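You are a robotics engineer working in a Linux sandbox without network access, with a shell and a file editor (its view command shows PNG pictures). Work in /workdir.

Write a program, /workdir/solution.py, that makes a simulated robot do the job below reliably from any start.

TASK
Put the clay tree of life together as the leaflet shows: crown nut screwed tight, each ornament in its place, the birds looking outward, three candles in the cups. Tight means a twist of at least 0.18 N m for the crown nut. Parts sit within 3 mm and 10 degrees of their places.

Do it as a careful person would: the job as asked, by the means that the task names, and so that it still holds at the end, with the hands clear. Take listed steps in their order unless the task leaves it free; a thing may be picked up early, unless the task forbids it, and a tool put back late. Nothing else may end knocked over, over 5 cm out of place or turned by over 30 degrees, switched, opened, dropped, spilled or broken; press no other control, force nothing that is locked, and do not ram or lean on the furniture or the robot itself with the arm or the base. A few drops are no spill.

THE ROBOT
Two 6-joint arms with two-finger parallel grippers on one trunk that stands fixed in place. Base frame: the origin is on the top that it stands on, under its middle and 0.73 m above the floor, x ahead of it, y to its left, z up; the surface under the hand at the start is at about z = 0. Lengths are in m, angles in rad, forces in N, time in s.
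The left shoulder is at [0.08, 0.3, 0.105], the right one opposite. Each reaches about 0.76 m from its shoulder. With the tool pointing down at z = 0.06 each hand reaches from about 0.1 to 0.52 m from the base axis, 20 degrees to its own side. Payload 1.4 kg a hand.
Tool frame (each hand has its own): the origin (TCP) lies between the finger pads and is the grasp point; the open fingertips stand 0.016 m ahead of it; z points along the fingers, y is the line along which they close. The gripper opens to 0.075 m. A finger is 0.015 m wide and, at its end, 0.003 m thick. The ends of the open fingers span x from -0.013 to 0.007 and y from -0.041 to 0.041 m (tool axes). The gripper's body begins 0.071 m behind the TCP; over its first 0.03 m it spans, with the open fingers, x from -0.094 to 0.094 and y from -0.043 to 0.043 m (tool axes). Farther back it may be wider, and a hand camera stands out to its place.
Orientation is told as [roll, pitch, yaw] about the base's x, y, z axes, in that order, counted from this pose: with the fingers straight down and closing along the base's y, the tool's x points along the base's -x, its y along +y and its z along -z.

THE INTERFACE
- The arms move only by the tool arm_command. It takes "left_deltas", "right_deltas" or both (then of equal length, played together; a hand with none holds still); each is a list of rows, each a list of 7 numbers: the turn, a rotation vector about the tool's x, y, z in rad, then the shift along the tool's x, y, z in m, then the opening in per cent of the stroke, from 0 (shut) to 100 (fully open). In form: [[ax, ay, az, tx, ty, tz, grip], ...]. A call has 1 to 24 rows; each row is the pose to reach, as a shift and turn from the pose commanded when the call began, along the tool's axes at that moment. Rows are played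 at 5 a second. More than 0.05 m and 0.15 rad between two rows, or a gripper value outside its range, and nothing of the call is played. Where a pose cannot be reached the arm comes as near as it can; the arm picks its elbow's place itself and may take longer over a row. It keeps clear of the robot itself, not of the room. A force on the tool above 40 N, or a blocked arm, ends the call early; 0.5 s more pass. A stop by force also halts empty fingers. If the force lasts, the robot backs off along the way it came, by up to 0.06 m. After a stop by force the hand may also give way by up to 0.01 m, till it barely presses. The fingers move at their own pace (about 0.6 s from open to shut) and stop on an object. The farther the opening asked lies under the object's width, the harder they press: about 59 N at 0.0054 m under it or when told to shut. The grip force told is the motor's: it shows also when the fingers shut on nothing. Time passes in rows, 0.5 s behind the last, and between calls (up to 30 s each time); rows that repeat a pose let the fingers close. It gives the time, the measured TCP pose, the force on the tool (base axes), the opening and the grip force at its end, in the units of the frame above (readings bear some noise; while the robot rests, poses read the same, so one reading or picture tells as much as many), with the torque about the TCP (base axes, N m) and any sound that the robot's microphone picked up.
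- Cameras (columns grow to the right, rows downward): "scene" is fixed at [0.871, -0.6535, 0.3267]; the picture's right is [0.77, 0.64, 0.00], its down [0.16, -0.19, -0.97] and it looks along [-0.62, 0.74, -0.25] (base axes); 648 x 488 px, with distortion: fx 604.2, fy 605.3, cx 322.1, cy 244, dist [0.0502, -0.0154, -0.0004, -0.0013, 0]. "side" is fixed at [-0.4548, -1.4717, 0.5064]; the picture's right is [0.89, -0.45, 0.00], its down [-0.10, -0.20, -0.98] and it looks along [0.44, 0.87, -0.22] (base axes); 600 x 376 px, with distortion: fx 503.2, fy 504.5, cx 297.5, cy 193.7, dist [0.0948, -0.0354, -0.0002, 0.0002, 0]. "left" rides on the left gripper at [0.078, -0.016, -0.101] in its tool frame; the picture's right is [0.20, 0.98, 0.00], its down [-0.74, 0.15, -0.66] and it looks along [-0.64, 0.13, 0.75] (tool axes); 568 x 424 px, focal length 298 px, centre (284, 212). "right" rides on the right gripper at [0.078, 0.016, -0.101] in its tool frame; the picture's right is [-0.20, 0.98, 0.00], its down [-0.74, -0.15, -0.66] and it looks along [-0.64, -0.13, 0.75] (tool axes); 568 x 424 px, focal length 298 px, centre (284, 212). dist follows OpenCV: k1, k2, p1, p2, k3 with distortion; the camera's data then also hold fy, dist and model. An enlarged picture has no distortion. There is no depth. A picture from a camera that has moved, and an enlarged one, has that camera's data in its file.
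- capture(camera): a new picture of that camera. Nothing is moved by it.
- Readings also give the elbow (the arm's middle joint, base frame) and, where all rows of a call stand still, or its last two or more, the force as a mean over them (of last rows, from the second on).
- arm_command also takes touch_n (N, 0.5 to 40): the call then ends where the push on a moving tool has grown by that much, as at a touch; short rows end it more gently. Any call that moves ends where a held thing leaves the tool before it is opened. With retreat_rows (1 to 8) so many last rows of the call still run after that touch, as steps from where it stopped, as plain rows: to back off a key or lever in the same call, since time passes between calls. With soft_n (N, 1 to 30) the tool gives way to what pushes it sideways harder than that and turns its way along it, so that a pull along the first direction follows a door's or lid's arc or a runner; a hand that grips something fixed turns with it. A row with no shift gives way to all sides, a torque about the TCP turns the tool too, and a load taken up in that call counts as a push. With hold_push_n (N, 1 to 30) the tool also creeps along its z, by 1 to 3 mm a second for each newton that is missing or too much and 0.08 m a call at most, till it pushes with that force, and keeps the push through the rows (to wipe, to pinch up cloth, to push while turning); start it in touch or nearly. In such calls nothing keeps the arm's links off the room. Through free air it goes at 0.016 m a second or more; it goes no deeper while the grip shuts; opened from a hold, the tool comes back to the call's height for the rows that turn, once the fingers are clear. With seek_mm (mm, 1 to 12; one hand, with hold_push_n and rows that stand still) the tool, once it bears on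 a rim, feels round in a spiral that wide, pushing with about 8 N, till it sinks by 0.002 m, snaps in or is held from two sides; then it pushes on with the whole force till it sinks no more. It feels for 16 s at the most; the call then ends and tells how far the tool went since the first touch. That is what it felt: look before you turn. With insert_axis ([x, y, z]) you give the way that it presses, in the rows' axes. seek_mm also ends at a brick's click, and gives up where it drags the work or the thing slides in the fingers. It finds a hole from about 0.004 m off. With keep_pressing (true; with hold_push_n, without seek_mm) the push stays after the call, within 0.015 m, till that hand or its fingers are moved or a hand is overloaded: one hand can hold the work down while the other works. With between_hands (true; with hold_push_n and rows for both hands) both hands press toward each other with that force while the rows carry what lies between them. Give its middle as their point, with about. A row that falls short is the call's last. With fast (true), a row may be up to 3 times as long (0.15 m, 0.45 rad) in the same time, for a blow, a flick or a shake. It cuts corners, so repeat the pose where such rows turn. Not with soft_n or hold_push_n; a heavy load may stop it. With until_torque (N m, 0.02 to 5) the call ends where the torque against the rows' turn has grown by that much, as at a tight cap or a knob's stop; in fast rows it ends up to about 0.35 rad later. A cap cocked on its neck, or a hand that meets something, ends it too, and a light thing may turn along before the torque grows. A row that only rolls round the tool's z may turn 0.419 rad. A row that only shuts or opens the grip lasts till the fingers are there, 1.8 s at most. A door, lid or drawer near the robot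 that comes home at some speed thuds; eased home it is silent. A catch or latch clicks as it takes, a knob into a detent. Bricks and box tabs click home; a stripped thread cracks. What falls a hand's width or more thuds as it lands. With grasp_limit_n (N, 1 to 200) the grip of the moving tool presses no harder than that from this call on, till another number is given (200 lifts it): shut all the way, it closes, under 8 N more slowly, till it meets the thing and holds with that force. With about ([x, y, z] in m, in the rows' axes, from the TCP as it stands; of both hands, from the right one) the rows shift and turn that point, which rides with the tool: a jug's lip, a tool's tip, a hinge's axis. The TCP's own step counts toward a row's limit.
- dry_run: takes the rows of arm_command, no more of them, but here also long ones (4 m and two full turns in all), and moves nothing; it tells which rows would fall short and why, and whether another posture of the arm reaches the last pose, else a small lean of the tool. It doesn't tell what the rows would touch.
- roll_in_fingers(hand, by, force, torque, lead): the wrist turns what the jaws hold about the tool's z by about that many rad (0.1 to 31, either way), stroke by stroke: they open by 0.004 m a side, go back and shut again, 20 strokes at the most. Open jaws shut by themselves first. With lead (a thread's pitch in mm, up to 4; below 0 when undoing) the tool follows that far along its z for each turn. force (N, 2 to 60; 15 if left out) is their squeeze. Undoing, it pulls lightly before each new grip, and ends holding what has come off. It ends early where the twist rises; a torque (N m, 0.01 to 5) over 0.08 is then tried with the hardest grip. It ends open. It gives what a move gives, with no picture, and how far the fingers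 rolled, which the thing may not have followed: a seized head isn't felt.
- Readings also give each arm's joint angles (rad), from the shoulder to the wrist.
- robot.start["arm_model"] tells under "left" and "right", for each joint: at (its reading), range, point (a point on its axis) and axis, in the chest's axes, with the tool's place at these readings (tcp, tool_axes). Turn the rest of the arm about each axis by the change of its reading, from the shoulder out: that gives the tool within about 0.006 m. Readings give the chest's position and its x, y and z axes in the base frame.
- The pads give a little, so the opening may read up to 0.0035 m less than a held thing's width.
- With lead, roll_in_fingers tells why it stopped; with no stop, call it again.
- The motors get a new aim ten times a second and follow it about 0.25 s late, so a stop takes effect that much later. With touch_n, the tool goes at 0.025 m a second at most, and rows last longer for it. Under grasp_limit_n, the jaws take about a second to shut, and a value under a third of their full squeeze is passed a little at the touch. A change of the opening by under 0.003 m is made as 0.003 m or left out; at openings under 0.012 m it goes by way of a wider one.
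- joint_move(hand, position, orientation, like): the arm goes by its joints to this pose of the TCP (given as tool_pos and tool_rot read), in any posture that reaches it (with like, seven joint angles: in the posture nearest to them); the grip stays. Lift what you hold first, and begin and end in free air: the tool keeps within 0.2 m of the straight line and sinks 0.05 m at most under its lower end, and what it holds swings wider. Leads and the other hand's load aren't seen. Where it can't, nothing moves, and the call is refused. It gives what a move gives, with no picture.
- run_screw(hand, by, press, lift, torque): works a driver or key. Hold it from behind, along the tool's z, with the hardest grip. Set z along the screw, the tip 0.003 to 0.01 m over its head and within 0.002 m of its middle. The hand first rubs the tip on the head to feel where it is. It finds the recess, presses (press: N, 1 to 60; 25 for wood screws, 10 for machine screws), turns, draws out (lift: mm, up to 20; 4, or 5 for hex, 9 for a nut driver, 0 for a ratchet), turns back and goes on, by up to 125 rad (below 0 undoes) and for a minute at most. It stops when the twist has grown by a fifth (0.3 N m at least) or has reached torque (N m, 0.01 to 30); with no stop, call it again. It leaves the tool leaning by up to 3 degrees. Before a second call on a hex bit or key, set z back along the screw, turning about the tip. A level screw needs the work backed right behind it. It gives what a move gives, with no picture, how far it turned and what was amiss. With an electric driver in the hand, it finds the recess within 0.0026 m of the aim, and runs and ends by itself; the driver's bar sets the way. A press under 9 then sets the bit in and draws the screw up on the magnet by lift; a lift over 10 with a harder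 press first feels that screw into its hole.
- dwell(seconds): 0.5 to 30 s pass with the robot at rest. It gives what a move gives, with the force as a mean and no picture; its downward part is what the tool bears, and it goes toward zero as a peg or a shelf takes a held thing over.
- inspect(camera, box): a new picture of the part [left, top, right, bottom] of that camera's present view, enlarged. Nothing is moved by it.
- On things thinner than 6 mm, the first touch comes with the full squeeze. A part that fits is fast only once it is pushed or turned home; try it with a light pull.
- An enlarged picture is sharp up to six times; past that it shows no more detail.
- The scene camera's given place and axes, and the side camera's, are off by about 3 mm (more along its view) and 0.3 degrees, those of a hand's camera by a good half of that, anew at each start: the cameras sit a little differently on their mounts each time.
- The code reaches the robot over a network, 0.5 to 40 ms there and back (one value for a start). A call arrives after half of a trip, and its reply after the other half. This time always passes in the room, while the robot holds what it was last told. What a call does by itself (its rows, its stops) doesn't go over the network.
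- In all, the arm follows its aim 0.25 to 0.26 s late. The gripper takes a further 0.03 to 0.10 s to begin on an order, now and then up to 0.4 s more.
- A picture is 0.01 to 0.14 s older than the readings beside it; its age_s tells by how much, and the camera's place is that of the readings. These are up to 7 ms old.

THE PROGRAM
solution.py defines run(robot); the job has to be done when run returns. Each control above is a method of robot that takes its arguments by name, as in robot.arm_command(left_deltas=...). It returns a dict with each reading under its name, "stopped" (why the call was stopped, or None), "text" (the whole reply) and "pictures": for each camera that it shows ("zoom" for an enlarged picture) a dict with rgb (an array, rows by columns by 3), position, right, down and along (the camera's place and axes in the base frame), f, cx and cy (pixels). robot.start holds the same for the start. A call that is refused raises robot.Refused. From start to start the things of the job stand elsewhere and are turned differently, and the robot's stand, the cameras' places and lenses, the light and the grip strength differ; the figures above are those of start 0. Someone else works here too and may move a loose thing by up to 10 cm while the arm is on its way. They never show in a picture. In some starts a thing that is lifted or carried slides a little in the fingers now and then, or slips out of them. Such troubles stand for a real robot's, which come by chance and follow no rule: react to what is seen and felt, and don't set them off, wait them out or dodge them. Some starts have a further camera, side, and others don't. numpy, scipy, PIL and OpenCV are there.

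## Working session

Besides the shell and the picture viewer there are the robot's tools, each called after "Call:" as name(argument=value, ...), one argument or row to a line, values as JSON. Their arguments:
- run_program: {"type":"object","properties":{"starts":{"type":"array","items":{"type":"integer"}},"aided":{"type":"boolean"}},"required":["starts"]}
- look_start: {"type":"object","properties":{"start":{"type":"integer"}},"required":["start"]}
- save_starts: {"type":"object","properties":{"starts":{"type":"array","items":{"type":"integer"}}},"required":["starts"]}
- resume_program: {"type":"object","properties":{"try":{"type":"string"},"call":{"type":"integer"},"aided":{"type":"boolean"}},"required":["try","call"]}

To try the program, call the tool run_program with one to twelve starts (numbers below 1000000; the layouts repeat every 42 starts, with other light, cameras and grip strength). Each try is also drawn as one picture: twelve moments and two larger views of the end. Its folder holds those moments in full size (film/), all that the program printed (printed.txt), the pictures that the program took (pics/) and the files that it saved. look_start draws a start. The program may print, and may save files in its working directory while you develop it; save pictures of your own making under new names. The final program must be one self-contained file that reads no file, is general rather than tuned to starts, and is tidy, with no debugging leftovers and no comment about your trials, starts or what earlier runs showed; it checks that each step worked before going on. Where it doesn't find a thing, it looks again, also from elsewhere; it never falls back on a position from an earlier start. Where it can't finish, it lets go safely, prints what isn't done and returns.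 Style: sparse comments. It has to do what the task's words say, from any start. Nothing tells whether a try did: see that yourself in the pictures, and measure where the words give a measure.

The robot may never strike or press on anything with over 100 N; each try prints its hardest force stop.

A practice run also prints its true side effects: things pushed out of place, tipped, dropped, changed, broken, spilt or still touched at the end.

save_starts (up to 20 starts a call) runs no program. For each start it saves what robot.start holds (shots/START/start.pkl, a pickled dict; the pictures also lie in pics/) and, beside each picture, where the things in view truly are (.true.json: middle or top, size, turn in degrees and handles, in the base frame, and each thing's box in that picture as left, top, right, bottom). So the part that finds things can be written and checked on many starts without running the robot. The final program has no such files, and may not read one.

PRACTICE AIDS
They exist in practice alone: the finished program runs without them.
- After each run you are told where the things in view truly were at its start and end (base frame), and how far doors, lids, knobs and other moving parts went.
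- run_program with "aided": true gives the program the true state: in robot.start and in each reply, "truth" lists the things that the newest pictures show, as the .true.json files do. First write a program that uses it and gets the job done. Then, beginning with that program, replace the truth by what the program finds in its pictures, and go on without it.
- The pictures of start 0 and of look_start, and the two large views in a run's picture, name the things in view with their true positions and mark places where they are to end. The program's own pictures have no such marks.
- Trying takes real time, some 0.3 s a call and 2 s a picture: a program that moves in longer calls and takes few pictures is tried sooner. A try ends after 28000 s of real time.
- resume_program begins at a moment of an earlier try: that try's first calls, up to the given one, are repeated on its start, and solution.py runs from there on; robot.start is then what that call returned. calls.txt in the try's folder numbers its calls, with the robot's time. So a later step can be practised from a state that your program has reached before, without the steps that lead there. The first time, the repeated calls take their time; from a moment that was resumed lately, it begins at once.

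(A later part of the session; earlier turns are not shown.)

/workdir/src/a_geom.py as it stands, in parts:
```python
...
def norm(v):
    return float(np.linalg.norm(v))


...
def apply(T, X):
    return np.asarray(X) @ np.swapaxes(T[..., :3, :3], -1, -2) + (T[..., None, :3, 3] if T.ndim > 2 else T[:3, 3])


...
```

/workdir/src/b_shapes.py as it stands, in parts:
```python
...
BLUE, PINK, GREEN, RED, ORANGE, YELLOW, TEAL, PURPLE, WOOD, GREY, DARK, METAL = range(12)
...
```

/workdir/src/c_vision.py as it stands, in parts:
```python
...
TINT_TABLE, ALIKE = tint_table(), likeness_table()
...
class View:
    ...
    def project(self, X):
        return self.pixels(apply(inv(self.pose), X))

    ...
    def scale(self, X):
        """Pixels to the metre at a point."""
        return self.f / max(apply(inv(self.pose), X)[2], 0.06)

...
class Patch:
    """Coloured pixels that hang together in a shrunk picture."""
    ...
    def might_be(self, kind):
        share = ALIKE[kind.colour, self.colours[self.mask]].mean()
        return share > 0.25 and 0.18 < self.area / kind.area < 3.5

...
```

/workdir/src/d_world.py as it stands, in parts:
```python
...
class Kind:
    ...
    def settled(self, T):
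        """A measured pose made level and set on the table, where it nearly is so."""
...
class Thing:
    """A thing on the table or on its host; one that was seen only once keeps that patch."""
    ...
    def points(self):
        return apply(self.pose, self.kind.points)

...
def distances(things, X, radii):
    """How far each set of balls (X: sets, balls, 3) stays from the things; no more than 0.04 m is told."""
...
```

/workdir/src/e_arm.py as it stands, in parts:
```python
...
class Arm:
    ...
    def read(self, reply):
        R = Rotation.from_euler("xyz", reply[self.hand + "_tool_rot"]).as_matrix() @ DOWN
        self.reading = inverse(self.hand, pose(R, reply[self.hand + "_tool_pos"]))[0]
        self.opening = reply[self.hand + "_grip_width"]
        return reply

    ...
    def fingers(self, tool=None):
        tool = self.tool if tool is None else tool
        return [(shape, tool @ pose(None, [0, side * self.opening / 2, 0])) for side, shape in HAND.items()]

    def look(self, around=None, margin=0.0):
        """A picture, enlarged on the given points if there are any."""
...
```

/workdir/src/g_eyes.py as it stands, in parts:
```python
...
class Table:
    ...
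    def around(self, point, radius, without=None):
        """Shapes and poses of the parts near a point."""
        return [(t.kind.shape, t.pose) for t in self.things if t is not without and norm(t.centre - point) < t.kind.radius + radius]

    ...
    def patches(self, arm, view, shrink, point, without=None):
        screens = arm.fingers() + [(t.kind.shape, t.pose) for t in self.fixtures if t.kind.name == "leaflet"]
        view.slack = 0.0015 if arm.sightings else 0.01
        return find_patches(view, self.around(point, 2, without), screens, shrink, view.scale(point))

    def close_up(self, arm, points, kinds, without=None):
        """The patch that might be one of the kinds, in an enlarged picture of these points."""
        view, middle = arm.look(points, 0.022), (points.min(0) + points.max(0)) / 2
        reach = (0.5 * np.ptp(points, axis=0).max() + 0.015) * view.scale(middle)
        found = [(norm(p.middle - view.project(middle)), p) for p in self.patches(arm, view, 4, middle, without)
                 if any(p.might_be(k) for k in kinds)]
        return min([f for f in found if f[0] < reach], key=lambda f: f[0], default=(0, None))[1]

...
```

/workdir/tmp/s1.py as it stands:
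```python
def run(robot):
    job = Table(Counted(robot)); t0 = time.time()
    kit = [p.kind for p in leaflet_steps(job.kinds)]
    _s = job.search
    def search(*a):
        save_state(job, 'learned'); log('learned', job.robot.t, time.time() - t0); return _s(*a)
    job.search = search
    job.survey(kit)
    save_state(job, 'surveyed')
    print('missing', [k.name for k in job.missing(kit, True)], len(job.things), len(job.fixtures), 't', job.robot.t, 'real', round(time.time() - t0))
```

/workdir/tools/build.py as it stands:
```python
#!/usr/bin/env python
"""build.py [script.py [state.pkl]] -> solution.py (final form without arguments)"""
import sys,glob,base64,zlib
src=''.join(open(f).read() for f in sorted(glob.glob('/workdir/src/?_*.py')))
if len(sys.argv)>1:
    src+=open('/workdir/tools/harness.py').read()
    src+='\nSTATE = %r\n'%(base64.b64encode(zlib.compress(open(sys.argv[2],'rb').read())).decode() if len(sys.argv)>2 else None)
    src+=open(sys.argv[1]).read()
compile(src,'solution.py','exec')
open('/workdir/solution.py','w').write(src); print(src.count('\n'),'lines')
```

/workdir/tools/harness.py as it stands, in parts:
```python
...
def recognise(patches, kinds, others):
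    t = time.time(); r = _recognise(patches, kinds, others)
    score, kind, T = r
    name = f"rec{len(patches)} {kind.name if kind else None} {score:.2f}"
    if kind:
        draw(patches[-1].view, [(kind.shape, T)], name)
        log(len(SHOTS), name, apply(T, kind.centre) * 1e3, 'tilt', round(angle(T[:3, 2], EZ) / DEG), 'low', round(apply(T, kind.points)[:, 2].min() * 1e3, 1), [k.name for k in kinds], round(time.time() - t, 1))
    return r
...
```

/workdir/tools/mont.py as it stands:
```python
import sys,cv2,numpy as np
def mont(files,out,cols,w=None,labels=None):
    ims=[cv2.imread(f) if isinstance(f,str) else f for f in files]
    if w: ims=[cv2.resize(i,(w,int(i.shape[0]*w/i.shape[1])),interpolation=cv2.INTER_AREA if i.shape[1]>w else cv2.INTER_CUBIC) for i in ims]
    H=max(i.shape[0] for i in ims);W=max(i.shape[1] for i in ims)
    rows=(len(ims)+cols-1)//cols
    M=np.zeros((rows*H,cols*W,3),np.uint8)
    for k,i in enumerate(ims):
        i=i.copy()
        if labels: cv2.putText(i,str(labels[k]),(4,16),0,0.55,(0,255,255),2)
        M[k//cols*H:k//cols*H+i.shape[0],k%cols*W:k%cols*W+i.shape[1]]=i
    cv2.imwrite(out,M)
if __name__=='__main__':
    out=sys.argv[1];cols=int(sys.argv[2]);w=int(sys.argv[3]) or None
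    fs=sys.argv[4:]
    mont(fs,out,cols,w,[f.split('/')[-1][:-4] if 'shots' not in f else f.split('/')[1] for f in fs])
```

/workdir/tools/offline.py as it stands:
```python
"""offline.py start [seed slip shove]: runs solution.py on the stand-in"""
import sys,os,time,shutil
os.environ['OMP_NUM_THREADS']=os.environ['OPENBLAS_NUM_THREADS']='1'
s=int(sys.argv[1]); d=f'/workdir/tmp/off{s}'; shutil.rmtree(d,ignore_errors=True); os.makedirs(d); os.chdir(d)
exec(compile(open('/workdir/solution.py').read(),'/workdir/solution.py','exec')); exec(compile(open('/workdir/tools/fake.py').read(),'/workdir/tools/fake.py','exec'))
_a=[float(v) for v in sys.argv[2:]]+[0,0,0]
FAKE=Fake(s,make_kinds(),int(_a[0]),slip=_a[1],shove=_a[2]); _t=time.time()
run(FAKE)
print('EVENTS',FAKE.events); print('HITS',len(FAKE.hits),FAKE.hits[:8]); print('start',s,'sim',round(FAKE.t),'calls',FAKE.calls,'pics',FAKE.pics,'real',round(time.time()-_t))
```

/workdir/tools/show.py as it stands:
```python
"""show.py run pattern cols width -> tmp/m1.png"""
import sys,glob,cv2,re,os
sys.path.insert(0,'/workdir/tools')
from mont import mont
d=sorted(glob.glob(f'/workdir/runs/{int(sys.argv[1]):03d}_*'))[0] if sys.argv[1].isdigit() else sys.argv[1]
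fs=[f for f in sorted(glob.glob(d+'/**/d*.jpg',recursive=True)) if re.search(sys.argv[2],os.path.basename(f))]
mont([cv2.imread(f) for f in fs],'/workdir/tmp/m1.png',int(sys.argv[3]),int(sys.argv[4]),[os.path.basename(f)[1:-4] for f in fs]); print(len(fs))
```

```bash
cd /workdir; cat > tools/ed.py <<'E'
def sub(f,a,b):
    f='/workdir/'+(f if '/' in f else [p for p in __import__('glob').glob('/workdir/src/%s_*.py'%f)][0][9:])
    s=open(f).read(); assert s.count(a)==1,(f,s.count(a),a); open(f,'w').write(s.replace(a,b))
E
python - <<'E'
import sys; sys.path.insert(0,'tools')
from ed import sub
sub('c','''    masks = [spare & (labels == k) for k in range(1, count)]
    found = [Patch(view, shrink, colours, covered, mask) for mask in masks if mask.sum() > 12]
    return''','''    found = []
    for mask in (spare & (labels == k) for k in range(1, count)):
        shares = np.bincount(colours[mask], minlength=WOOD) / max(mask.sum(), 1)
        parts = [mask & (ALIKE[c, colours] >= 0.5) for c in range(WOOD) if shares[c] > 0.2 and shares @ (ALIKE[c, :WOOD] >= 0.5) < 0.75]
        found += [Patch(view, shrink, colours, covered | mask & ~part, part) for part in [mask] + parts if part.sum() > 12]
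    return''')
sub('c','''    """The patches that neither known things explain nor screens cover, the largest first."""''','''    """The patches that neither known things explain nor screens cover, the largest first.
    A motley patch may be two things, so each of its main colours counts as a patch too."""''')
sub('g','''        """The patch that might be one of the kinds, in an enlarged picture of these points."""
        view, middle = arm.look(points, 0.022), (points.min(0) + points.max(0)) / 2
        reach = (0.5 * np.ptp(points, axis=0).max() + 0.015) * view.scale(middle)
        found = [(norm(p.middle - view.project(middle)), p) for p in self.patches(arm, view, 4, middle, without)
                 if any(p.might_be(k) for k in kinds)]
        return min([f for f in found if f[0] < reach], key=lambda f: f[0], default=(0, None))[1]
''','''        """The patches that might be one of the kinds, in an enlarged picture of these points."""
        view, middle = arm.look(points, 0.022), (points.min(0) + points.max(0)) / 2
        reach = (0.5 * np.ptp(points, axis=0).max() + 0.015) * view.scale(middle)
        return [p for p in self.patches(arm, view, 4, middle, without)
                if any(p.might_be(k) for k in kinds) and norm(p.middle - view.project(middle)) < reach][:4]
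''')
sub('g','''        patch = self.close_up(arm, points, kinds)
        if patch:
            others = self.around(patch.point, 0.2) + arm.fingers()
            score, kind, T = recognise([patch], [k for k in kinds if patch.might_be(k)], others)
            if score > least and distances(self.things, apply(T, kind.balls)[None], 0.0)[0] > 0:
                self.things.append(Thing(kind, kind.settled(T), patch))
                return self.things[-1]
''','''        others = self.around(patch.point, 0.2) + arm.fingers()
        found = [(*recognise([p], [k for k in kinds if p.might_be(k)], others), p) for p in self.close_up(arm, points, kinds)]
        for score, kind, T, patch in sorted(found, key=lambda f: -f[0]):
            if score > least and self.has_room(kind, T):
                self.things.append(Thing(kind, kind.settled(T), patch))
                return self.things[-1]

    def has_room(self, kind, T):
        return np.mean(distances(self.things, apply(T, kind.balls)[:, None], 0.0) < 0.001) < 0.1
''')
sub('g','''        first, score = thing.glimpse, 0
        second = self.close_up(arm, thing.points, [thing.kind], thing)
        if second:
            kinds = [k for k in self.kinds.values() if k.colour is not None and first.might_be(k) and second.might_be(k)]
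            score, kind, T = recognise([first, second], kinds, self.around(thing.centre, 0.2, thing))
        if score > 0.6:''','''        first, others = thing.glimpse, self.around(thing.centre, 0.2, thing)
        kinds = [k for k in self.kinds.values() if k.colour is not None and first.might_be(k)]
        found = [recognise([first, second], [k for k in kinds if second.might_be(k)], others)
                 for second in self.close_up(arm, thing.points, [thing.kind], thing)]
        score, kind, T = max(found, key=lambda f: f[0], default=(0, None, None))
        if score > 0.6:''')
sub('g','''            if kinds and np.linalg.norm(cells - patch.point, axis=1).min() < 0.04:''','''            known = distances(self.things, patch.point[None, None], 0.0)[0] < 0.001
            if kinds and not known and np.linalg.norm(cells - patch.point, axis=1).min() < 0.04:''')
E
python tools/build.py tmp/s1.py; python tools/offline.py 21 &  python tools/offline.py 33; wait
```

```text
1594 lines
missing [] 16 1 t 170.69999999999902 real 21
EVENTS []
HITS 0 []
start 33 sim 171 calls 50 pics 68 real 22
missing [] 17 1 t 163.39999999999938 real 30
EVENTS []
HITS 0 []
start 21 sim 163 calls 51 pics 88 real 31
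```

Call:
run_program(
  starts=[21,24,33],
)

```text
start 21: the program ran to its end; ended at 305 s after 191 calls; force stops 0; side effects: none; picture: runs/023_start21/film.png
truly, at the start (base frame, m): tree foot middle [0.295, -0.389, 0.075], turned 50.0 degrees; long bough middle [0.557, -0.035, 0.031], turned 156.0 degrees; trunk bead middle [0.212, -0.583, 0.018], turned 43.0 degrees; short bough middle [0.435, -0.611, 0.021], turned 152.0 degrees; clay cactus middle [0.48, -0.12, 0.012], turned 102.0 degrees; clay pomegranate middle [0.198, -0.226, 0.02], turned 39.0 degrees; clay flower middle [0.176, -0.055, 0.016], turned 64.0 degrees; clay bird middle [0.161, -0.2, 0.007], turned -174.0 degrees; clay bird middle [0.173, -0.034, 0.007], turned 88.0 degrees; clay flower middle [0.441, -0.459, 0.016], turned -128.0 degrees; clay cactus middle [0.11, -0.11, 0.026], turned 72.0 degrees; clay pomegranate middle [0.483, -0.276, 0.02], turned -101.0 degrees; purple candle middle [0.432, -0.708, 0.034], turned 144.0 degrees; purple candle middle [0.486, -0.53, 0.034], turned 72.0 degrees; purple candle middle [0.23, -0.661, 0.034], turned 58.0 degrees; crown nut middle [0.142, -0.622, 0.017], turned 154.0 degrees
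truly, at the end (base frame, m): tree foot middle [0.295, -0.389, 0.075], turned 50.0 degrees; long bough middle [0.557, -0.035, 0.031], turned 156.0 degrees; trunk bead middle [0.212, -0.583, 0.018], turned 43.0 degrees; short bough middle [0.435, -0.611, 0.021], turned 152.0 degrees; clay cactus middle [0.48, -0.12, 0.012], turned 102.0 degrees; clay pomegranate middle [0.198, -0.226, 0.02], turned 39.0 degrees; clay flower middle [0.176, -0.055, 0.016], turned 64.0 degrees; clay bird middle [0.161, -0.2, 0.007], turned -174.0 degrees; clay bird middle [0.173, -0.034, 0.007], turned 88.0 degrees; clay flower middle [0.441, -0.459, 0.016], turned -128.0 degrees; clay cactus middle [0.11, -0.11, 0.026], turned 72.0 degrees; clay pomegranate middle [0.483, -0.276, 0.02], turned -101.0 degrees; purple candle middle [0.432, -0.708, 0.034], turned 144.0 degrees; purple candle middle [0.486, -0.53, 0.034], turned 72.0 degrees; purple candle middle [0.23, -0.661, 0.034], turned 58.0 degrees; crown nut middle [0.142, -0.622, 0.017], turned 154.0 degrees
missing ['orange flower'] 15 3 t 304.8 real 394

start 24: the program ran to its end; ended at 322 s after 208 calls; force stops 0; side effects: none; picture: runs/023_start24/film.png
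truly, at the start (base frame, m): tree foot middle [0.186, -0.05, 0.075], turned 19.0 degrees; long bough middle [0.491, 0.308, 0.031], turned -91.0 degrees; trunk bead middle [0.471, -0.229, 0.018], turned 81.0 degrees; short bough middle [0.376, -0.071, 0.021], turned 100.0 degrees; clay cactus middle [0.563, 0.348, 0.026], turned 154.0 degrees; clay pomegranate middle [0.184, 0.226, 0.02], turned 136.0 degrees; clay flower middle [0.435, 0.397, 0.016], turned -96.0 degrees; clay bird middle [0.334, 0.423, 0.007], turned 121.0 degrees; clay bird middle [0.338, 0.359, 0.031], turned -90.0 degrees; clay flower middle [0.432, 0.301, 0.016], turned -161.0 degrees; clay cactus middle [0.145, 0.087, 0.026], turned 163.0 degrees; clay pomegranate middle [0.177, 0.454, 0.02], turned -164.0 degrees; purple candle middle [0.579, -0.257, 0.034], turned -141.0 degrees; purple candle middle [0.411, -0.291, 0.034], turned -139.0 degrees; purple candle middle [0.48, -0.063, 0.034], turned 173.0 degrees; crown nut middle [0.414, -0.236, 0.017], turned -145.0 degrees
truly, at the end (base frame, m): tree foot middle [0.108, -0.053, 0.075], turned 44.0 degrees; long bough middle [0.491, 0.308, 0.031], turned -91.0 degrees; trunk bead middle [0.471, -0.229, 0.018], turned 81.0 degrees; short bough middle [0.376, -0.071, 0.021], turned 100.0 degrees; clay cactus middle [0.563, 0.348, 0.026], turned 154.0 degrees; clay pomegranate middle [0.184, 0.226, 0.02], turned 136.0 degrees; clay flower middle [0.435, 0.397, 0.016], turned -96.0 degrees; clay bird middle [0.334, 0.423, 0.007], turned 121.0 degrees; clay bird middle [0.338, 0.359, 0.031], turned -90.0 degrees; clay flower middle [0.432, 0.301, 0.016], turned -161.0 degrees; clay cactus middle [0.145, 0.087, 0.026], turned 163.0 degrees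; clay pomegranate middle [0.177, 0.454, 0.02], turned -164.0 degrees; purple candle middle [0.579, -0.257, 0.034], turned -141.0 degrees; purple candle middle [0.411, -0.291, 0.034], turned -139.0 degrees; purple candle middle [0.48, -0.063, 0.034], turned 173.0 degrees; crown nut middle [0.414, -0.236, 0.017], turned -145.0 degrees
missing ['orange flower', 'bead'] 14 3 t 322.2 real 360

start 33: the program ran to its end; ended at 316 s after 195 calls; force stops 0; side effects: none; picture: runs/023_start33/film.png
truly, at the start (base frame, m): tree foot middle [0.329, 0.032, 0.075], turned 179.0 degrees; long bough middle [0.475, 0.309, 0.031], turned -98.0 degrees; trunk bead middle [0.196, 0.073, 0.018], turned -64.0 degrees; short bough middle [0.45, -0.159, 0.021], turned 128.0 degrees; clay cactus middle [0.395, 0.175, 0.026], turned -56.0 degrees; clay pomegranate middle [0.138, 0.285, 0.012], turned -168.0 degrees; clay flower middle [0.421, 0.373, 0.016], turned 100.0 degrees; clay bird middle [0.165, -0.002, 0.007], turned -1.0 degrees; clay bird middle [0.185, 0.368, 0.007], turned -85.0 degrees; clay flower middle [0.127, 0.079, 0.016], turned -57.0 degrees; clay cactus middle [0.446, 0.205, 0.021], turned -114.0 degrees; clay pomegranate middle [0.465, -0.056, 0.02], turned -148.0 degrees; purple candle middle [0.392, -0.39, 0.034], turned 171.0 degrees; purple candle middle [0.42, -0.314, 0.034], turned 109.0 degrees; purple candle middle [0.342, -0.094, 0.034], turned -17.0 degrees; crown nut middle [0.227, -0.386, 0.017], turned 86.0 degrees
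truly, at the end (base frame, m): tree foot middle [0.329, 0.032, 0.075], turned 179.0 degrees; long bough middle [0.475, 0.309, 0.031], turned -98.0 degrees; trunk bead middle [0.196, 0.073, 0.018], turned -64.0 degrees; short bough middle [0.45, -0.159, 0.021], turned 128.0 degrees; clay cactus middle [0.395, 0.175, 0.026], turned -56.0 degrees; clay pomegranate middle [0.138, 0.285, 0.012], turned -168.0 degrees; clay flower middle [0.421, 0.373, 0.016], turned 100.0 degrees; clay bird middle [0.165, -0.002, 0.007], turned -1.0 degrees; clay bird middle [0.185, 0.368, 0.007], turned -85.0 degrees; clay flower middle [0.127, 0.079, 0.016], turned -57.0 degrees; clay cactus middle [0.446, 0.205, 0.021], turned -114.0 degrees; clay pomegranate middle [0.465, -0.056, 0.02], turned -148.0 degrees; purple candle middle [0.392, -0.39, 0.034], turned 171.0 degrees; purple candle middle [0.42, -0.314, 0.034], turned 109.0 degrees; purple candle middle [0.342, -0.094, 0.034], turned -17.0 degrees; crown nut middle [0.227, -0.386, 0.017], turned 86.0 degrees
missing ['cactus', 'orange flower'] 15 3 t 315.7 real 325
```

```bash
cd /workdir; for r in 21 24 33; do echo == $r; cut -c1-140 runs/023_start$r/log.txt; done; ls runs/023_start24 | grep -v jpg
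```

```text
== 21
1 rec1 foot 0.24 [1028.7 -136.4   74.5] tilt 2 low -2.6 ['foot'] 0.2
2 rec1 foot 0.08 [526.4   3.2  74.5] tilt 2 low -3.0 ['foot'] 0.2
3 rec1 foot 0.05 [551.7 -16.6  74.5] tilt 6 low -7.0 ['foot'] 0.2
4 rec1 foot 0.86 [ 296.3 -381.8   74.5] tilt 1 low -0.8 ['foot'] 0.2
5 rec1 foot 0.85 [ 296.2 -381.7   74.5] tilt 1 low -0.8 ['foot'] 0.2
board [150. 211. 260.] 0.3 [ 522. -357.    0.] -0.0 0.6
board [ 60. 115.  20.] 0.8 [ 298. -135.    0.] -0.5 0.5
board [30. 85. 20.] 0.43 [250. 475.   0.] -1.8 0.5
learned 114.4 102.48961877822876
6 rec1 pomegranate 0.64 [ 188.3 -224.8   21.8] tilt 0 low -0.2 ['pomegranate', 'orange flower', 'bead', 'teal bird'] 0.3
7 rec1 pomegranate 0.90 [ 188.1 -225.5   21.3] tilt 0 low -0.7 ['pomegranate', 'orange flower', 'bead'] 0.2
8 rec1 teal bird 0.66 [ 150.9 -199.9   14.6] tilt 101 low 4.3 ['teal bird'] 0.2
9 rec1 candle 0.91 [ 219.  -662.3   34. ] tilt 0 low -0.1 ['short bough', 'candle'] 0.1
10 rec1 bead 0.70 [ 201.2 -582.7   17.9] tilt 3 low -0.8 ['pomegranate', 'orange flower', 'bead', 'crown nut', 'yellow bird'] 0.3
11 rec1 candle 0.90 [ 476.8 -531.    34. ] tilt 0 low -0.0 ['short bough', 'candle'] 0.1
12 rec1 pink flower 0.90 [ 431.  -459.    17.8] tilt 0 low 0.1 ['pomegranate', 'pink flower'] 0.2
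13 rec2 candle 0.91 [ 219.  -660.6   34.7] tilt 0 low 0.7 ['short bough', 'candle'] 0.2
14 rec2 bead 0.60 [ 201.2 -581.4   15. ] tilt 18 low -6.4 ['bead', 'crown nut', 'pomegranate', 'orange flower', 'yellow bird'] 0.6
15 rec2 candle 0.91 [ 476.5 -530.2   34.8] tilt 0 low 0.8 ['short bough', 'candle'] 0.2
16 rec1 short bough 0.81 [ 424.5 -610.9   21.7] tilt 0 low 0.9 ['cactus', 'long bough', 'short bough'] 0.3
17 rec1 short bough 0.81 [ 424.6 -610.9   21.7] tilt 0 low 0.8 ['short bough'] 0.2
18 rec1 cactus 0.06 [ 443.4 -616.2   20.7] tilt 128 low -0.1 ['cactus'] 0.2
19 rec1 candle 0.91 [ 422.6 -709.7   34. ] tilt 0 low 0.0 ['short bough', 'candle'] 0.1
20 rec2 pomegranate 0.91 [ 189.7 -226.    21.3] tilt 0 low -0.8 ['bead', 'pomegranate', 'pink flower', 'orange flower'] 0.6
21 rec1 yellow bird 0.70 [166.7 -30.9  10.6] tilt 87 low 3.2 ['orange flower', 'crown nut', 'yellow bird'] 0.3
22 rec1 teal bird 0.82 [ 149.9 -201.3    7.2] tilt 89 low -0.0 ['cactus', 'teal bird'] 0.3
23 rec2 yellow bird 0.68 [166.7 -30.6   7. ] tilt 88 low -0.3 ['bead', 'crown nut', 'orange flower', 'yellow bird'] 0.6
24 rec1 cactus 0.90 [ 104.2 -111.5   26.8] tilt 0 low -0.3 ['cactus', 'teal bird'] 0.6
25 rec1 crown nut 0.34 [247.1 147.2  14.9] tilt 88 low -0.1 ['orange flower', 'crown nut'] 0.1
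26 rec1 orange flower 0.02 [471.9  16.5  17.6] tilt 1 low -0.1 ['orange flower', 'crown nut'] 0.3
27 rec1 cactus 0.88 [ 469.5 -117.5   12.8] tilt 91 low 0.1 ['cactus', 'teal bird'] 0.4
28 rec1 pomegranate 0.92 [ 476.  -274.4   21.6] tilt 0 low -0.4 ['pomegranate', 'pink flower', 'orange flower'] 0.3
29 rec2 cactus 0.89 [ 471.5 -118.    12.2] tilt 91 low -0.6 ['cactus', 'teal bird'] 0.6
30 rec1 long bough 0.38 [570.8 -42.5  31.3] tilt 5 low -9.2 ['long bough', 'short bough', 'crown nut'] 0.3
31 rec1 short bough 0.48 [552.4 -35.6  20.8] tilt 6 low -1.4 ['long bough', 'short bough'] 0.2
32 rec1 crown nut 0.06 [491.8  -9.4  15. ] tilt 91 low -0.3 ['crown nut'] 0.1
33 rec1 short bough 0.18 [523.4 -23.4  20.9] tilt 7 low -1.4 ['short bough'] 0.2
34 rec1 short bough 0.49 [551.8 -35.4  20.9] tilt 6 low -1.2 ['short bough', 'candle'] 0.2
35 rec1 crown nut 0.01 [522.1 -12.7  17. ] tilt 180 low -0.1 ['crown nut'] 0.1
36 rec1 crown nut 0.06 [492.4  -8.9  15. ] tilt 91 low -0.3 ['orange flower', 'crown nut'] 0.2
37 rec2 teal bird 0.84 [ 149.2 -200.2    8.7] tilt 90 low 1.4 ['cactus', 'teal bird'] 0.5
38 rec2 pomegranate 0.91 [ 475.8 -277.    18. ] tilt 1 low -4.0 ['bead', 'pomegranate', 'pink flower', 'orange flower'] 0.5
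39 rec2 pink flower 0.92 [ 429.9 -458.3   18.8] tilt 0 low 1.1 ['pomegranate', 'pink flower'] 0.4
40 rec2 short bough 0.82 [ 423.  -610.4   23.4] tilt 0 low 2.5 ['long bough', 'short bough', 'cactus'] 0.8
41 rec2 short bough 0.83 [ 423.  -610.5   23.4] tilt 0 low 2.5 ['long bough', 'short bough'] 0.7
42 rec2 candle 0.91 [ 421.  -708.7   35.1] tilt 0 low 1.1 ['short bough', 'candle'] 0.2
43 rec2 cactus 0.92 [ 103.5 -111.1   25.4] tilt 0 low -1.7 ['cactus', 'teal bird'] 0.7
44 rec1 crown nut 0.93 [ 131.3 -621.3   17.4] tilt 1 low 0.2 ['orange flower', 'crown nut'] 0.2
45 rec2 crown nut 0.92 [ 132.2 -620.6   18.9] tilt 1 low 1.8 ['bead', 'crown nut', 'orange flower', 'yellow bird'] 0.6
46 rec1 long bough 0.77 [552.8 -33.4  31.9] tilt 0 low 0.5 ['long bough'] 0.4
47 rec1 long bough 0.58 [553.1 -33.5  31.8] tilt 0 low 0.4 ['long bough'] 0.3
48 rec2 long bough 0.75 [552.9 -33.9  30.7] tilt 0 low -0.7 ['foot', 'long bough', 'short bough'] 1.8
49 rec2 long bough 0.69 [552.9 -33.9  30.8] tilt 0 low -0.6 ['foot', 'long bough', 'short bough'] 0.8
50 rec1 orange flower 0.26 [241.1 144.5  16. ] tilt 92 low 0.1 ['orange flower'] 0.2
51 rec1 orange flower 0.79 [169.3 -55.1  18.8] tilt 1 low 1.1 ['orange flower'] 0.2
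52 rec2 orange flower 0.59 [169.8 -55.8  39.3] tilt 174 low 21.4 ['pomegranate', 'orange flower', 'yellow bird'] 0.7
53 rec1 orange flower 0.26 [238.8 147.3  16. ] tilt 96 low -0.6 ['orange flower'] 0.1
54 rec1 orange flower 0.39 [172.  -61.2  10.9] tilt 61 low -0.1 ['orange flower'] 0.2
55 rec1 orange flower 0.26 [239.9 142.9  16. ] tilt 94 low -0.3 ['orange flower'] 0.2
== 24
1 rec1 foot 0.86 [164.3 -51.5  74.5] tilt 4 low -5.3 ['foot'] 0.3
2 rec1 foot 0.85 [164.  -51.2  74.5] tilt 4 low -5.3 ['foot'] 0.2
board [150. 211. 260.] 0.33 [546.  11.   0.] 1.1 0.5
board [ 60. 115.  20.] 0.78 [312. 261.   0.] 1.1 0.4
board [30. 85. 20.] 0.84 [ 320. -270.    0.] 0.9 0.4
learned 125.2 117.05255198478699
3 rec1 short bough 0.84 [382.7 -74.9  20.9] tilt 0 low 0.1 ['cactus', 'long bough', 'short bough'] 0.3
4 rec1 short bough 0.86 [382.6 -74.9  20.9] tilt 0 low 0.1 ['long bough', 'short bough'] 0.3
5 rec1 cactus 0.08 [380.8 -98.8  12.8] tilt 92 low -0.3 ['cactus'] 0.2
6 rec1 cactus 0.84 [153.8  82.9  26.4] tilt 0 low -0.7 ['cactus'] 0.2
7 rec1 candle 0.90 [488.1 -68.2  34. ] tilt 0 low -0.0 ['candle'] 0.1
8 rec2 cactus 0.84 [153.7  82.3  24.9] tilt 0 low -2.2 ['cactus'] 0.4
9 rec1 pomegranate 0.91 [192.8 220.3  21.7] tilt 0 low -0.4 ['pomegranate', 'pink flower', 'orange flower', 'bead'] 0.2
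10 rec2 short bough 0.83 [382.1 -76.7  21.4] tilt 0 low 0.5 ['long bough', 'short bough'] 0.5
11 rec2 short bough 0.85 [382.1 -76.7  21.4] tilt 0 low 0.6 ['long bough', 'short bough', 'candle'] 0.5
12 rec2 candle 0.91 [488.3 -68.9  33.2] tilt 0 low -0.9 ['short bough', 'candle'] 0.2
13 rec1 crown nut 0.29 [ 443.3 -237.1   15.4] tilt 89 low 0.4 ['orange flower', 'bead', 'crown nut', 'yellow bird'] 0.3
14 rec1 candle 0.88 [ 418.2 -298.2   34. ] tilt 0 low -0.1 ['candle'] 0.0
15 rec1 yellow bird 0.18 [360.4 391.   11.8] tilt 67 low 0.8 ['orange flower', 'bead', 'crown nut', 'teal bird', 'yellow bird'] 0.7
16 rec1 yellow bird 0.69 [347.9 352.9  24.1] tilt 1 low 0.4 ['orange flower', 'bead', 'crown nut', 'yellow bird'] 0.3
17 rec1 teal bird 0.73 [335.2 412.5  14. ] tilt 92 low 6.2 ['teal bird'] 0.2
18 rec1 yellow bird 0.73 [347.8 352.5  24.2] tilt 1 low 0.5 ['orange flower', 'bead', 'crown nut', 'yellow bird'] 0.3
19 rec1 orange flower 0.50 [441.1 389.5  17.6] tilt 1 low -0.2 ['pomegranate', 'orange flower', 'bead', 'crown nut', 'yellow bird'] 0.3
20 rec2 teal bird 0.75 [337.5 418.5   8.3] tilt 90 low 1.0 ['cactus', 'teal bird'] 0.5
21 rec2 yellow bird 0.74 [343.  348.7  32. ] tilt 0 low 8.3 ['bead', 'crown nut', 'orange flower', 'yellow bird'] 0.5
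22 rec1 long bough 0.35 [493.6 329.2  31.3] tilt 12 low -21.3 ['long bough'] 0.4
23 rec1 long bough 0.37 [494.1 289.8  31.4] tilt 8 low -14.1 ['long bough'] 0.2
24 rec1 long bough 0.36 [493.8 329.2  31.4] tilt 12 low -21.5 ['long bough'] 0.4
25 rec1 long bough 0.61 [495.2 302.2  31. ] tilt 1 low -0.5 ['long bough', 'candle'] 0.3
26 rec1 cactus 0.88 [567.7 342.5  26.5] tilt 0 low -0.6 ['cactus'] 0.3
27 rec1 crown nut 0.26 [265.3 535.6  17. ] tilt 7 low -1.4 ['orange flower', 'bead', 'crown nut'] 0.2
28 rec1 orange flower 0.47 [439.6 391.3  17.7] tilt 0 low -0.1 ['orange flower', 'bead', 'crown nut'] 0.2
29 rec2 long bough 0.65 [496.1 302.   29.8] tilt 1 low -1.7 ['long bough', 'short bough'] 0.5
30 rec2 long bough 0.41 [498.3 292.5  29.3] tilt 6 low -12.5 ['long bough', 'short bough', 'candle'] 0.5
31 rec1 pink flower 0.90 [436.9 296.2  17.5] tilt 1 low -0.2 ['pomegranate', 'pink flower'] 0.2
32 rec1 orange flower 0.51 [440.6 392.3  17.6] tilt 0 low -0.1 ['orange flower', 'bead', 'crown nut'] 0.2
33 rec2 candle 0.87 [ 416.7 -300.    35.8] tilt 1 low 1.7 ['short bough', 'candle'] 0.3
34 rec1 candle 0.91 [ 587.1 -269.7   34. ] tilt 1 low -0.1 ['candle'] 0.1
35 rec1 crown nut 0.88 [ 421.2 -246.8   17. ] tilt 1 low -0.2 ['orange flower', 'bead', 'crown nut'] 0.2
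36 rec1 orange flower 0.54 [ 461.8 -229.8   16. ] tilt 89 low 0.8 ['pomegranate', 'orange flower', 'bead', 'crown nut'] 0.2
37 rec1 orange flower 0.37 [ 488.2 -246.3   10.4] tilt 60 low -0.4 ['pomegranate', 'orange flower'] 0.2
38 rec2 candle 0.88 [ 584.5 -267.8   35.2] tilt 1 low 1.1 ['short bough', 'candle'] 0.2
39 rec2 crown nut 0.83 [ 420.5 -245.5   17.7] tilt 1 low 0.6 ['bead', 'crown nut', 'orange flower', 'yellow bird'] 0.5
40 rec1 bead 0.65 [ 476.3 -238.3   18. ] tilt 4 low -1.0 ['pomegranate', 'orange flower', 'bead'] 0.2
41 rec2 pomegranate 0.91 [190.7 221.8  20.3] tilt 0 low -1.7 ['bead', 'pomegranate', 'pink flower', 'orange flower'] 0.6
42 rec2 cactus 0.89 [570.1 343.9  22.9] tilt 0 low -4.2 ['cactus', 'teal bird'] 1.0
43 rec2 pink flower 0.84 [437.2 297.8  15.6] tilt 0 low -2.1 ['pomegranate', 'pink flower'] 0.5
44 rec2 orange flower 0.49 [ 476.5 -235.2   18.4] tilt 159 low 0.1 ['bead', 'crown nut', 'pomegranate', 'orange flower', 'yellow bird'] 1.4
45 rec1 orange flower 0.51 [ 461.9 -236.9   16. ] tilt 93 low -0.1 ['pomegranate', 'orange flower', 'bead'] 0.6
46 rec1 orange flower 0.34 [ 493.7 -232.2   15.9] tilt 94 low -0.3 ['pomegranate', 'orange flower'] 0.3
47 rec1 pomegranate 0.91 [180.2 450.7  21.4] tilt 0 low -0.6 ['pomegranate', 'orange flower', 'bead'] 0.2
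48 rec1 orange flower 0.25 [251.5 534.6  16. ] tilt 93 low 0.1 ['orange flower', 'bead'] 0.2
49 rec2 pomegranate 0.93 [181.4 450.7  18.3] tilt 0 low -3.8 ['bead', 'pomegranate', 'pink flower', 'orange flower'] 0.5
50 rec1 orange flower 0.25 [264.3 534.   16. ] tilt 93 low 0.0 ['orange flower', 'bead'] 0.3
51 rec1 orange flower 0.48 [440.2 391.8  17.6] tilt 0 low -0.1 ['orange flower', 'bead'] 0.2
52 rec1 orange flower 0.52 [ 475.4 -238.5   16.3] tilt 90 low 0.9 ['orange flower', 'bead'] 0.3
53 rec1 orange flower 0.32 [438.6 394.3  10.7] tilt 64 low -0.8 ['orange flower'] 0.2
54 rec1 orange flower 0.50 [ 479.6 -234.2   15.6] tilt 105 low -2.5 ['orange flower', 'bead'] 0.3
55 rec1 orange flower 0.49 [440.4 392.4  17.7] tilt 1 low -0.0 ['orange flower', 'bead'] 0.2
56 rec1 orange flower 0.47 [ 466.2 -234.7   18. ] tilt 9 low 0.2 ['orange flower', 'bead'] 0.2
57 rec1 orange flower 0.45 [ 485.6 -224.7   16.1] tilt 96 low -0.6 ['orange flower'] 0.2
58 rec1 orange flower 0.47 [ 466.6 -234.6   18. ] tilt 6 low 0.2 ['orange flower'] 0.2
59 rec1 orange flower 0.46 [ 485.7 -224.6   16.1] tilt 98 low -0.9 ['orange flower'] 0.2
60 rec1 bead 0.68 [ 480.4 -230.    17.8] tilt 2 low -0.6 ['orange flower', 'bead'] 0.1
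61 rec2 bead 0.59 [ 480.2 -233.    15.3] tilt 0 low -2.8 ['bead', 'crown nut', 'pomegranate', 'orange flower', 'yellow bird'] 0.7
62 rec1 orange flower 0.48 [ 469.5 -236.    17.8] tilt 2 low 0.0 ['orange flower', 'bead'] 0.2
63 rec1 orange flower 0.37 [ 487.6 -233.6   16. ] tilt 85 low 1.2 ['orange flower'] 0.2
64 rec1 orange flower 0.48 [ 469.8 -236.2   17.8] tilt 1 low 0.0 ['orange flower'] 0.2
65 rec1 orange flower 0.42 [ 485.4 -224.2   15.8] tilt 97 low -0.9 ['orange flower'] 0.1
66 rec1 orange flower 0.50 [440.4 396.2  17.7] tilt 1 low -0.0 ['orange flower', 'bead'] 0.2
67 rec1 orange flower 0.26 [263.7 533.5  16. ] tilt 93 low -0.0 ['orange flower', 'bead'] 0.2
== 33
1 rec1 foot 0.85 [323.6  36.5  73.6] tilt 2 low -3.8 ['foot'] 0.2
2 rec1 foot 0.84 [323.6  36.4  73.6] tilt 2 low -3.8 ['foot'] 0.2
board [150. 211. 260.] 0.33 [545. -34.   0.] 0.5 0.5
board [ 60. 115.  20.] 0.84 [301. 265.   0.] -0.9 0.5
board [30. 85. 20.] 0.83 [ 310. -269.    0.] -1.8 0.4
learned 133.0 115.58945322036743
3 rec1 short bough 0.81 [ 448.9 -162.9   21.2] tilt 0 low 0.4 ['cactus', 'long bough', 'short bough'] 0.3
4 rec1 short bough 0.81 [ 448.9 -162.9   21.2] tilt 0 low 0.4 ['short bough'] 0.2
5 rec1 cactus 0.07 [ 458.  -182.    20.7] tilt 127 low 0.2 ['cactus'] 0.2
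6 rec1 teal bird 0.84 [168.   -4.6   7.3] tilt 89 low 0.1 ['cactus', 'teal bird'] 0.3
7 rec1 pomegranate 0.88 [465.5 -60.5  21.2] tilt 0 low -0.8 ['pomegranate', 'pink flower', 'orange flower', 'bead'] 0.2
8 rec2 short bough 0.81 [ 449.5 -162.9   22.4] tilt 0 low 1.5 ['short bough'] 0.3
9 rec2 short bough 0.81 [ 449.4 -162.9   22.4] tilt 0 low 1.6 ['short bough', 'candle'] 0.3
10 rec2 pomegranate 0.88 [466.4 -59.9  20.4] tilt 0 low -1.6 ['bead', 'pomegranate', 'pink flower', 'orange flower'] 0.4
11 rec1 candle 0.91 [344.  -96.9  34.1] tilt 0 low 0.1 ['candle'] 0.1
12 rec2 candle 0.92 [342.8 -96.7  34.7] tilt 0 low 0.7 ['short bough', 'candle'] 0.2
13 rec1 long bough 0.32 [473.8 321.5  31.3] tilt 4 low -7.8 ['long bough'] 0.4
14 rec1 long bough 0.68 [476.2 307.   31.4] tilt 0 low 0.0 ['long bough'] 0.4
15 rec1 cactus 0.83 [396.7 172.8  26.9] tilt 1 low -0.3 ['cactus', 'teal bird'] 0.4
16 rec1 cactus 0.72 [451.5 206.8  12.9] tilt 99 low -1.9 ['cactus', 'teal bird'] 0.4
17 rec1 orange flower 0.46 [408.3 360.8  10.8] tilt 62 low -0.5 ['orange flower', 'bead', 'crown nut', 'yellow bird'] 0.5
18 rec2 long bough 0.71 [475.6 303.9  33.9] tilt 0 low 2.5 ['foot', 'long bough', 'short bough'] 0.5
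19 rec2 long bough 0.65 [475.4 303.8  34.3] tilt 0 low 2.9 ['foot', 'long bough', 'short bough', 'candle'] 0.5
20 rec1 yellow bird 0.87 [187.4 361.3   7.6] tilt 90 low 0.3 ['orange flower', 'bead', 'crown nut', 'yellow bird'] 0.4
21 rec1 orange flower 0.47 [423.7 366.8  18.3] tilt 171 low 0.4 ['orange flower', 'bead', 'crown nut', 'yellow bird'] 0.7
22 rec2 teal bird 0.82 [170.   -3.    6.7] tilt 87 low -0.7 ['cactus', 'teal bird'] 0.5
23 rec2 yellow bird 0.81 [188.5 361.6   9.5] tilt 89 low 2.3 ['bead', 'crown nut', 'orange flower', 'yellow bird'] 0.5
24 rec1 bead 0.58 [197.9  72.3  17.9] tilt 1 low -0.5 ['pomegranate', 'orange flower', 'bead', 'crown nut'] 0.2
25 rec1 pink flower 0.92 [128.9  77.6  17.9] tilt 0 low 0.2 ['pomegranate', 'pink flower'] 0.2
26 rec1 pomegranate 0.79 [142.8 284.4  13. ] tilt 68 low -0.1 ['pomegranate', 'pink flower', 'orange flower', 'bead'] 0.2
27 rec2 cactus 0.76 [396.5 173.4  27.3] tilt 0 low 0.2 ['cactus', 'teal bird'] 0.9
28 rec2 bead 0.57 [197.3  72.6  17.5] tilt 1 low -0.6 ['bead', 'crown nut', 'pomegranate', 'orange flower', 'yellow bird'] 0.6
29 rec2 pink flower 0.92 [128.6  77.7  18.7] tilt 0 low 1.0 ['pomegranate', 'pink flower'] 0.4
30 rec1 bead 0.55 [197.   70.4  17.9] tilt 13 low -2.7 ['pomegranate', 'orange flower', 'bead', 'crown nut'] 0.2
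31 rec1 pomegranate 0.23 [345.5  86.8  14.8] tilt 95 low 0.0 ['pomegranate', 'orange flower'] 0.2
32 rec1 candle 0.87 [ 391.2 -395.3   34.1] tilt 0 low 0.0 ['candle'] 0.1
33 rec1 candle 0.92 [ 420.6 -319.1   34. ] tilt 0 low -0.0 ['candle'] 0.1
34 rec2 candle 0.88 [ 389.5 -394.8   35.7] tilt 0 low 1.6 ['short bough', 'candle'] 0.2
35 rec2 candle 0.92 [ 418.7 -319.1   35.5] tilt 0 low 1.5 ['short bough', 'candle'] 0.2
36 rec1 crown nut 0.90 [ 224.6 -389.6   17. ] tilt 0 low -0.1 ['orange flower', 'bead', 'crown nut'] 0.2
37 rec1 orange flower 0.50 [422.8 369.6  18. ] tilt 175 low 0.2 ['pomegranate', 'orange flower', 'bead', 'crown nut'] 0.3
38 rec2 crown nut 0.90 [ 224.8 -389.    17.6] tilt 0 low 0.5 ['bead', 'crown nut', 'orange flower', 'yellow bird'] 0.5
39 rec2 pomegranate 0.84 [142.6 284.6  12.1] tilt 68 low -1.0 ['bead', 'pomegranate', 'pink flower', 'orange flower'] 0.5
40 rec1 orange flower 0.53 [180.2  75.2  15.9] tilt 83 low 1.3 ['orange flower', 'bead'] 0.2
41 rec1 orange flower 0.27 [248.2 548.   16. ] tilt 94 low -0.2 ['orange flower', 'bead'] 0.7
42 rec1 orange flower 0.45 [422.5 367.1  18. ] tilt 168 low 0.2 ['orange flower', 'bead'] 0.2
43 rec1 orange flower 0.28 [263.7 539.8  16.1] tilt 90 low 0.8 ['orange flower', 'bead'] 0.2
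44 rec1 cactus 0.72 [447.7 197.3  13.9] tilt 105 low -2.5 ['cactus'] 0.6
45 rec1 orange flower 0.35 [425.4 370.3  18.3] tilt 163 low 0.4 ['orange flower'] 0.3
46 rec1 bead 0.63 [197.5  71.7  18.1] tilt 1 low -0.1 ['orange flower', 'bead'] 0.1
47 rec2 bead 0.63 [197.7  71.7  18. ] tilt 1 low -0.3 ['bead', 'crown nut', 'pomegranate', 'orange flower', 'yellow bird'] 0.6
48 rec1 orange flower 0.27 [257.1 535.5  16. ] tilt 94 low -0.3 ['orange flower'] 0.2
49 rec1 orange flower 0.40 [425.3 368.4  18.3] tilt 167 low 0.5 ['orange flower'] 0.2
50 rec1 orange flower 0.27 [253.2 537.6  16. ] tilt 92 low 0.2 ['orange flower'] 0.2
51 rec1 cactus 0.65 [446.2 198.9  14.3] tilt 118 low -4.5 ['cactus'] 0.3
52 rec1 orange flower 0.28 [252.1 537.5  16. ] tilt 94 low -0.3 ['orange flower'] 0.2
53 rec1 orange flower 0.27 [266.8 543.6  16.1] tilt 91 low 0.4 ['orange flower'] 0.2
54 rec1 cactus 0.79 [446.5 201.7  20.9] tilt 129 low 0.1 ['cactus'] 0.4
55 rec1 orange flower 0.48 [424.3 369.2  18.3] tilt 171 low 0.4 ['orange flower'] 0.2
calls.txt
film
film.png
glances.pk
log.txt
pics
printed.txt
solution.py
state_0060_learned.pkl
state_0208_surveyed.pkl
```

View /workdir/runs/023_start24/film.png

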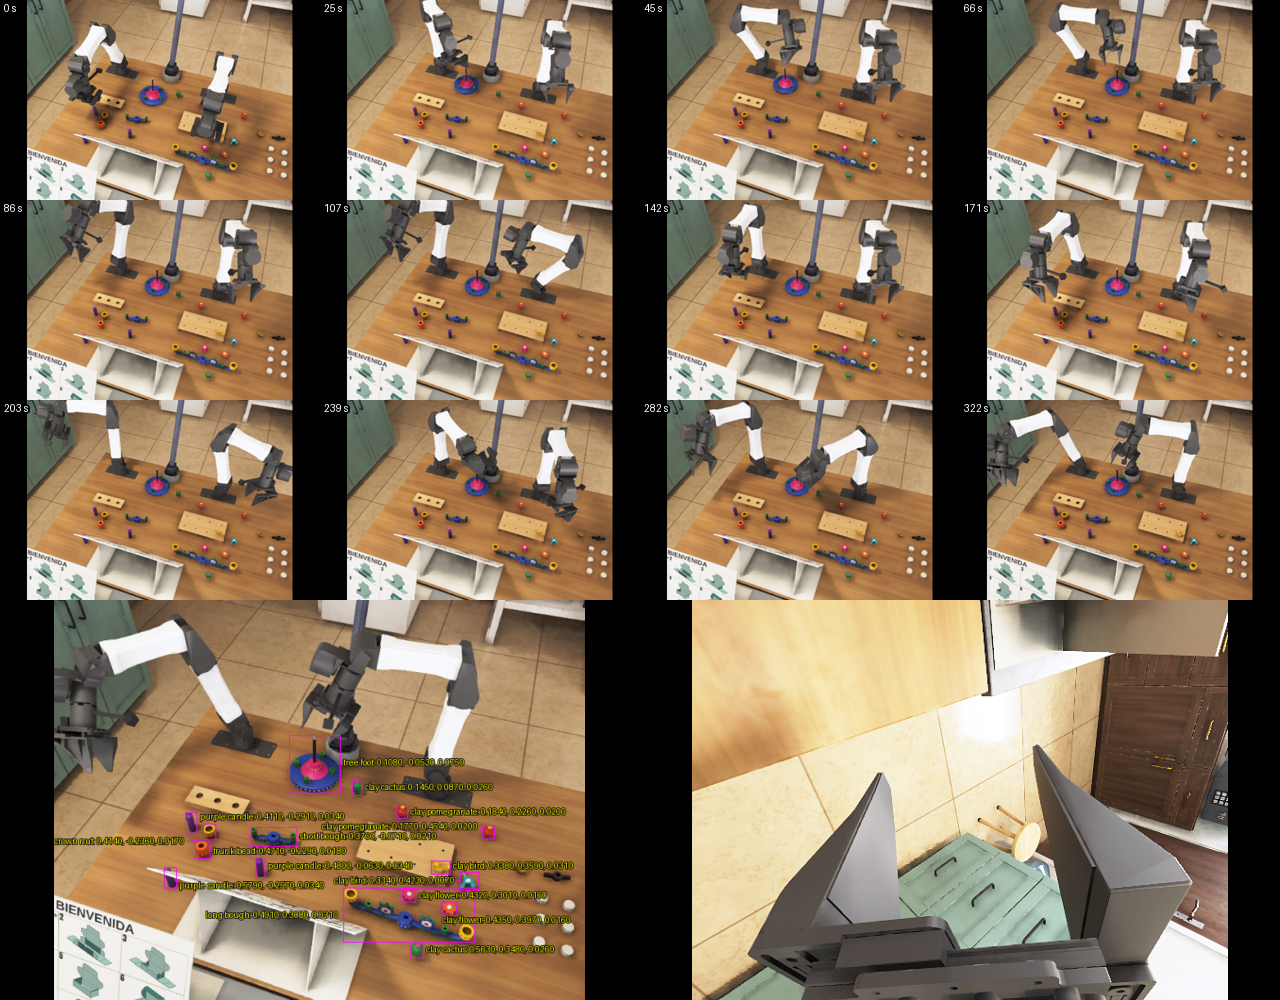

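```bash
cd /workdir; python tools/show.py runs/023_start24 'd0(01|19|32|40|60|61|22|25|16)' 3 420; head -30 runs/023_start24/calls.txt | cut -c1-150; ls runs/023_start24/pics | head -20
```

```text
9
1 1.3 s capture
2 1.3 s capture
3 2.5 s joint_move
4 3.7 s joint_move
5 9.2 s arm_command
6 11.7 s arm_command
7 11.7 s capture
8 13.7 s arm_command
9 13.7 s capture
10 13.8 s inspect
11 17.1 s arm_command
12 17.1 s capture
13 19.6 s arm_command
14 19.6 s capture
15 25.0 s arm_command
16 26.5 s arm_command
17 28.8 s arm_command
18 28.8 s capture
19 32.9 s arm_command
20 32.9 s capture
21 36.9 s arm_command
22 39.3 s arm_command
23 39.3 s inspect
24 44.8 s arm_command
25 46.7 s arm_command
26 46.7 s inspect
27 50.3 s arm_command
28 50.3 s inspect
29 54.4 s arm_command
30 54.4 s inspect
000_left.json
000_left.png
000_right.json
000_right.png
000_scene.json
000_scene.png
000_side.json
000_side.png
001_left.json
001_left.png
002_right.json
002_right.png
008_left.json
008_left.png
010_left.json
010_left.png
011_zoom.json
011_zoom.png
014_right.json
014_right.png
```

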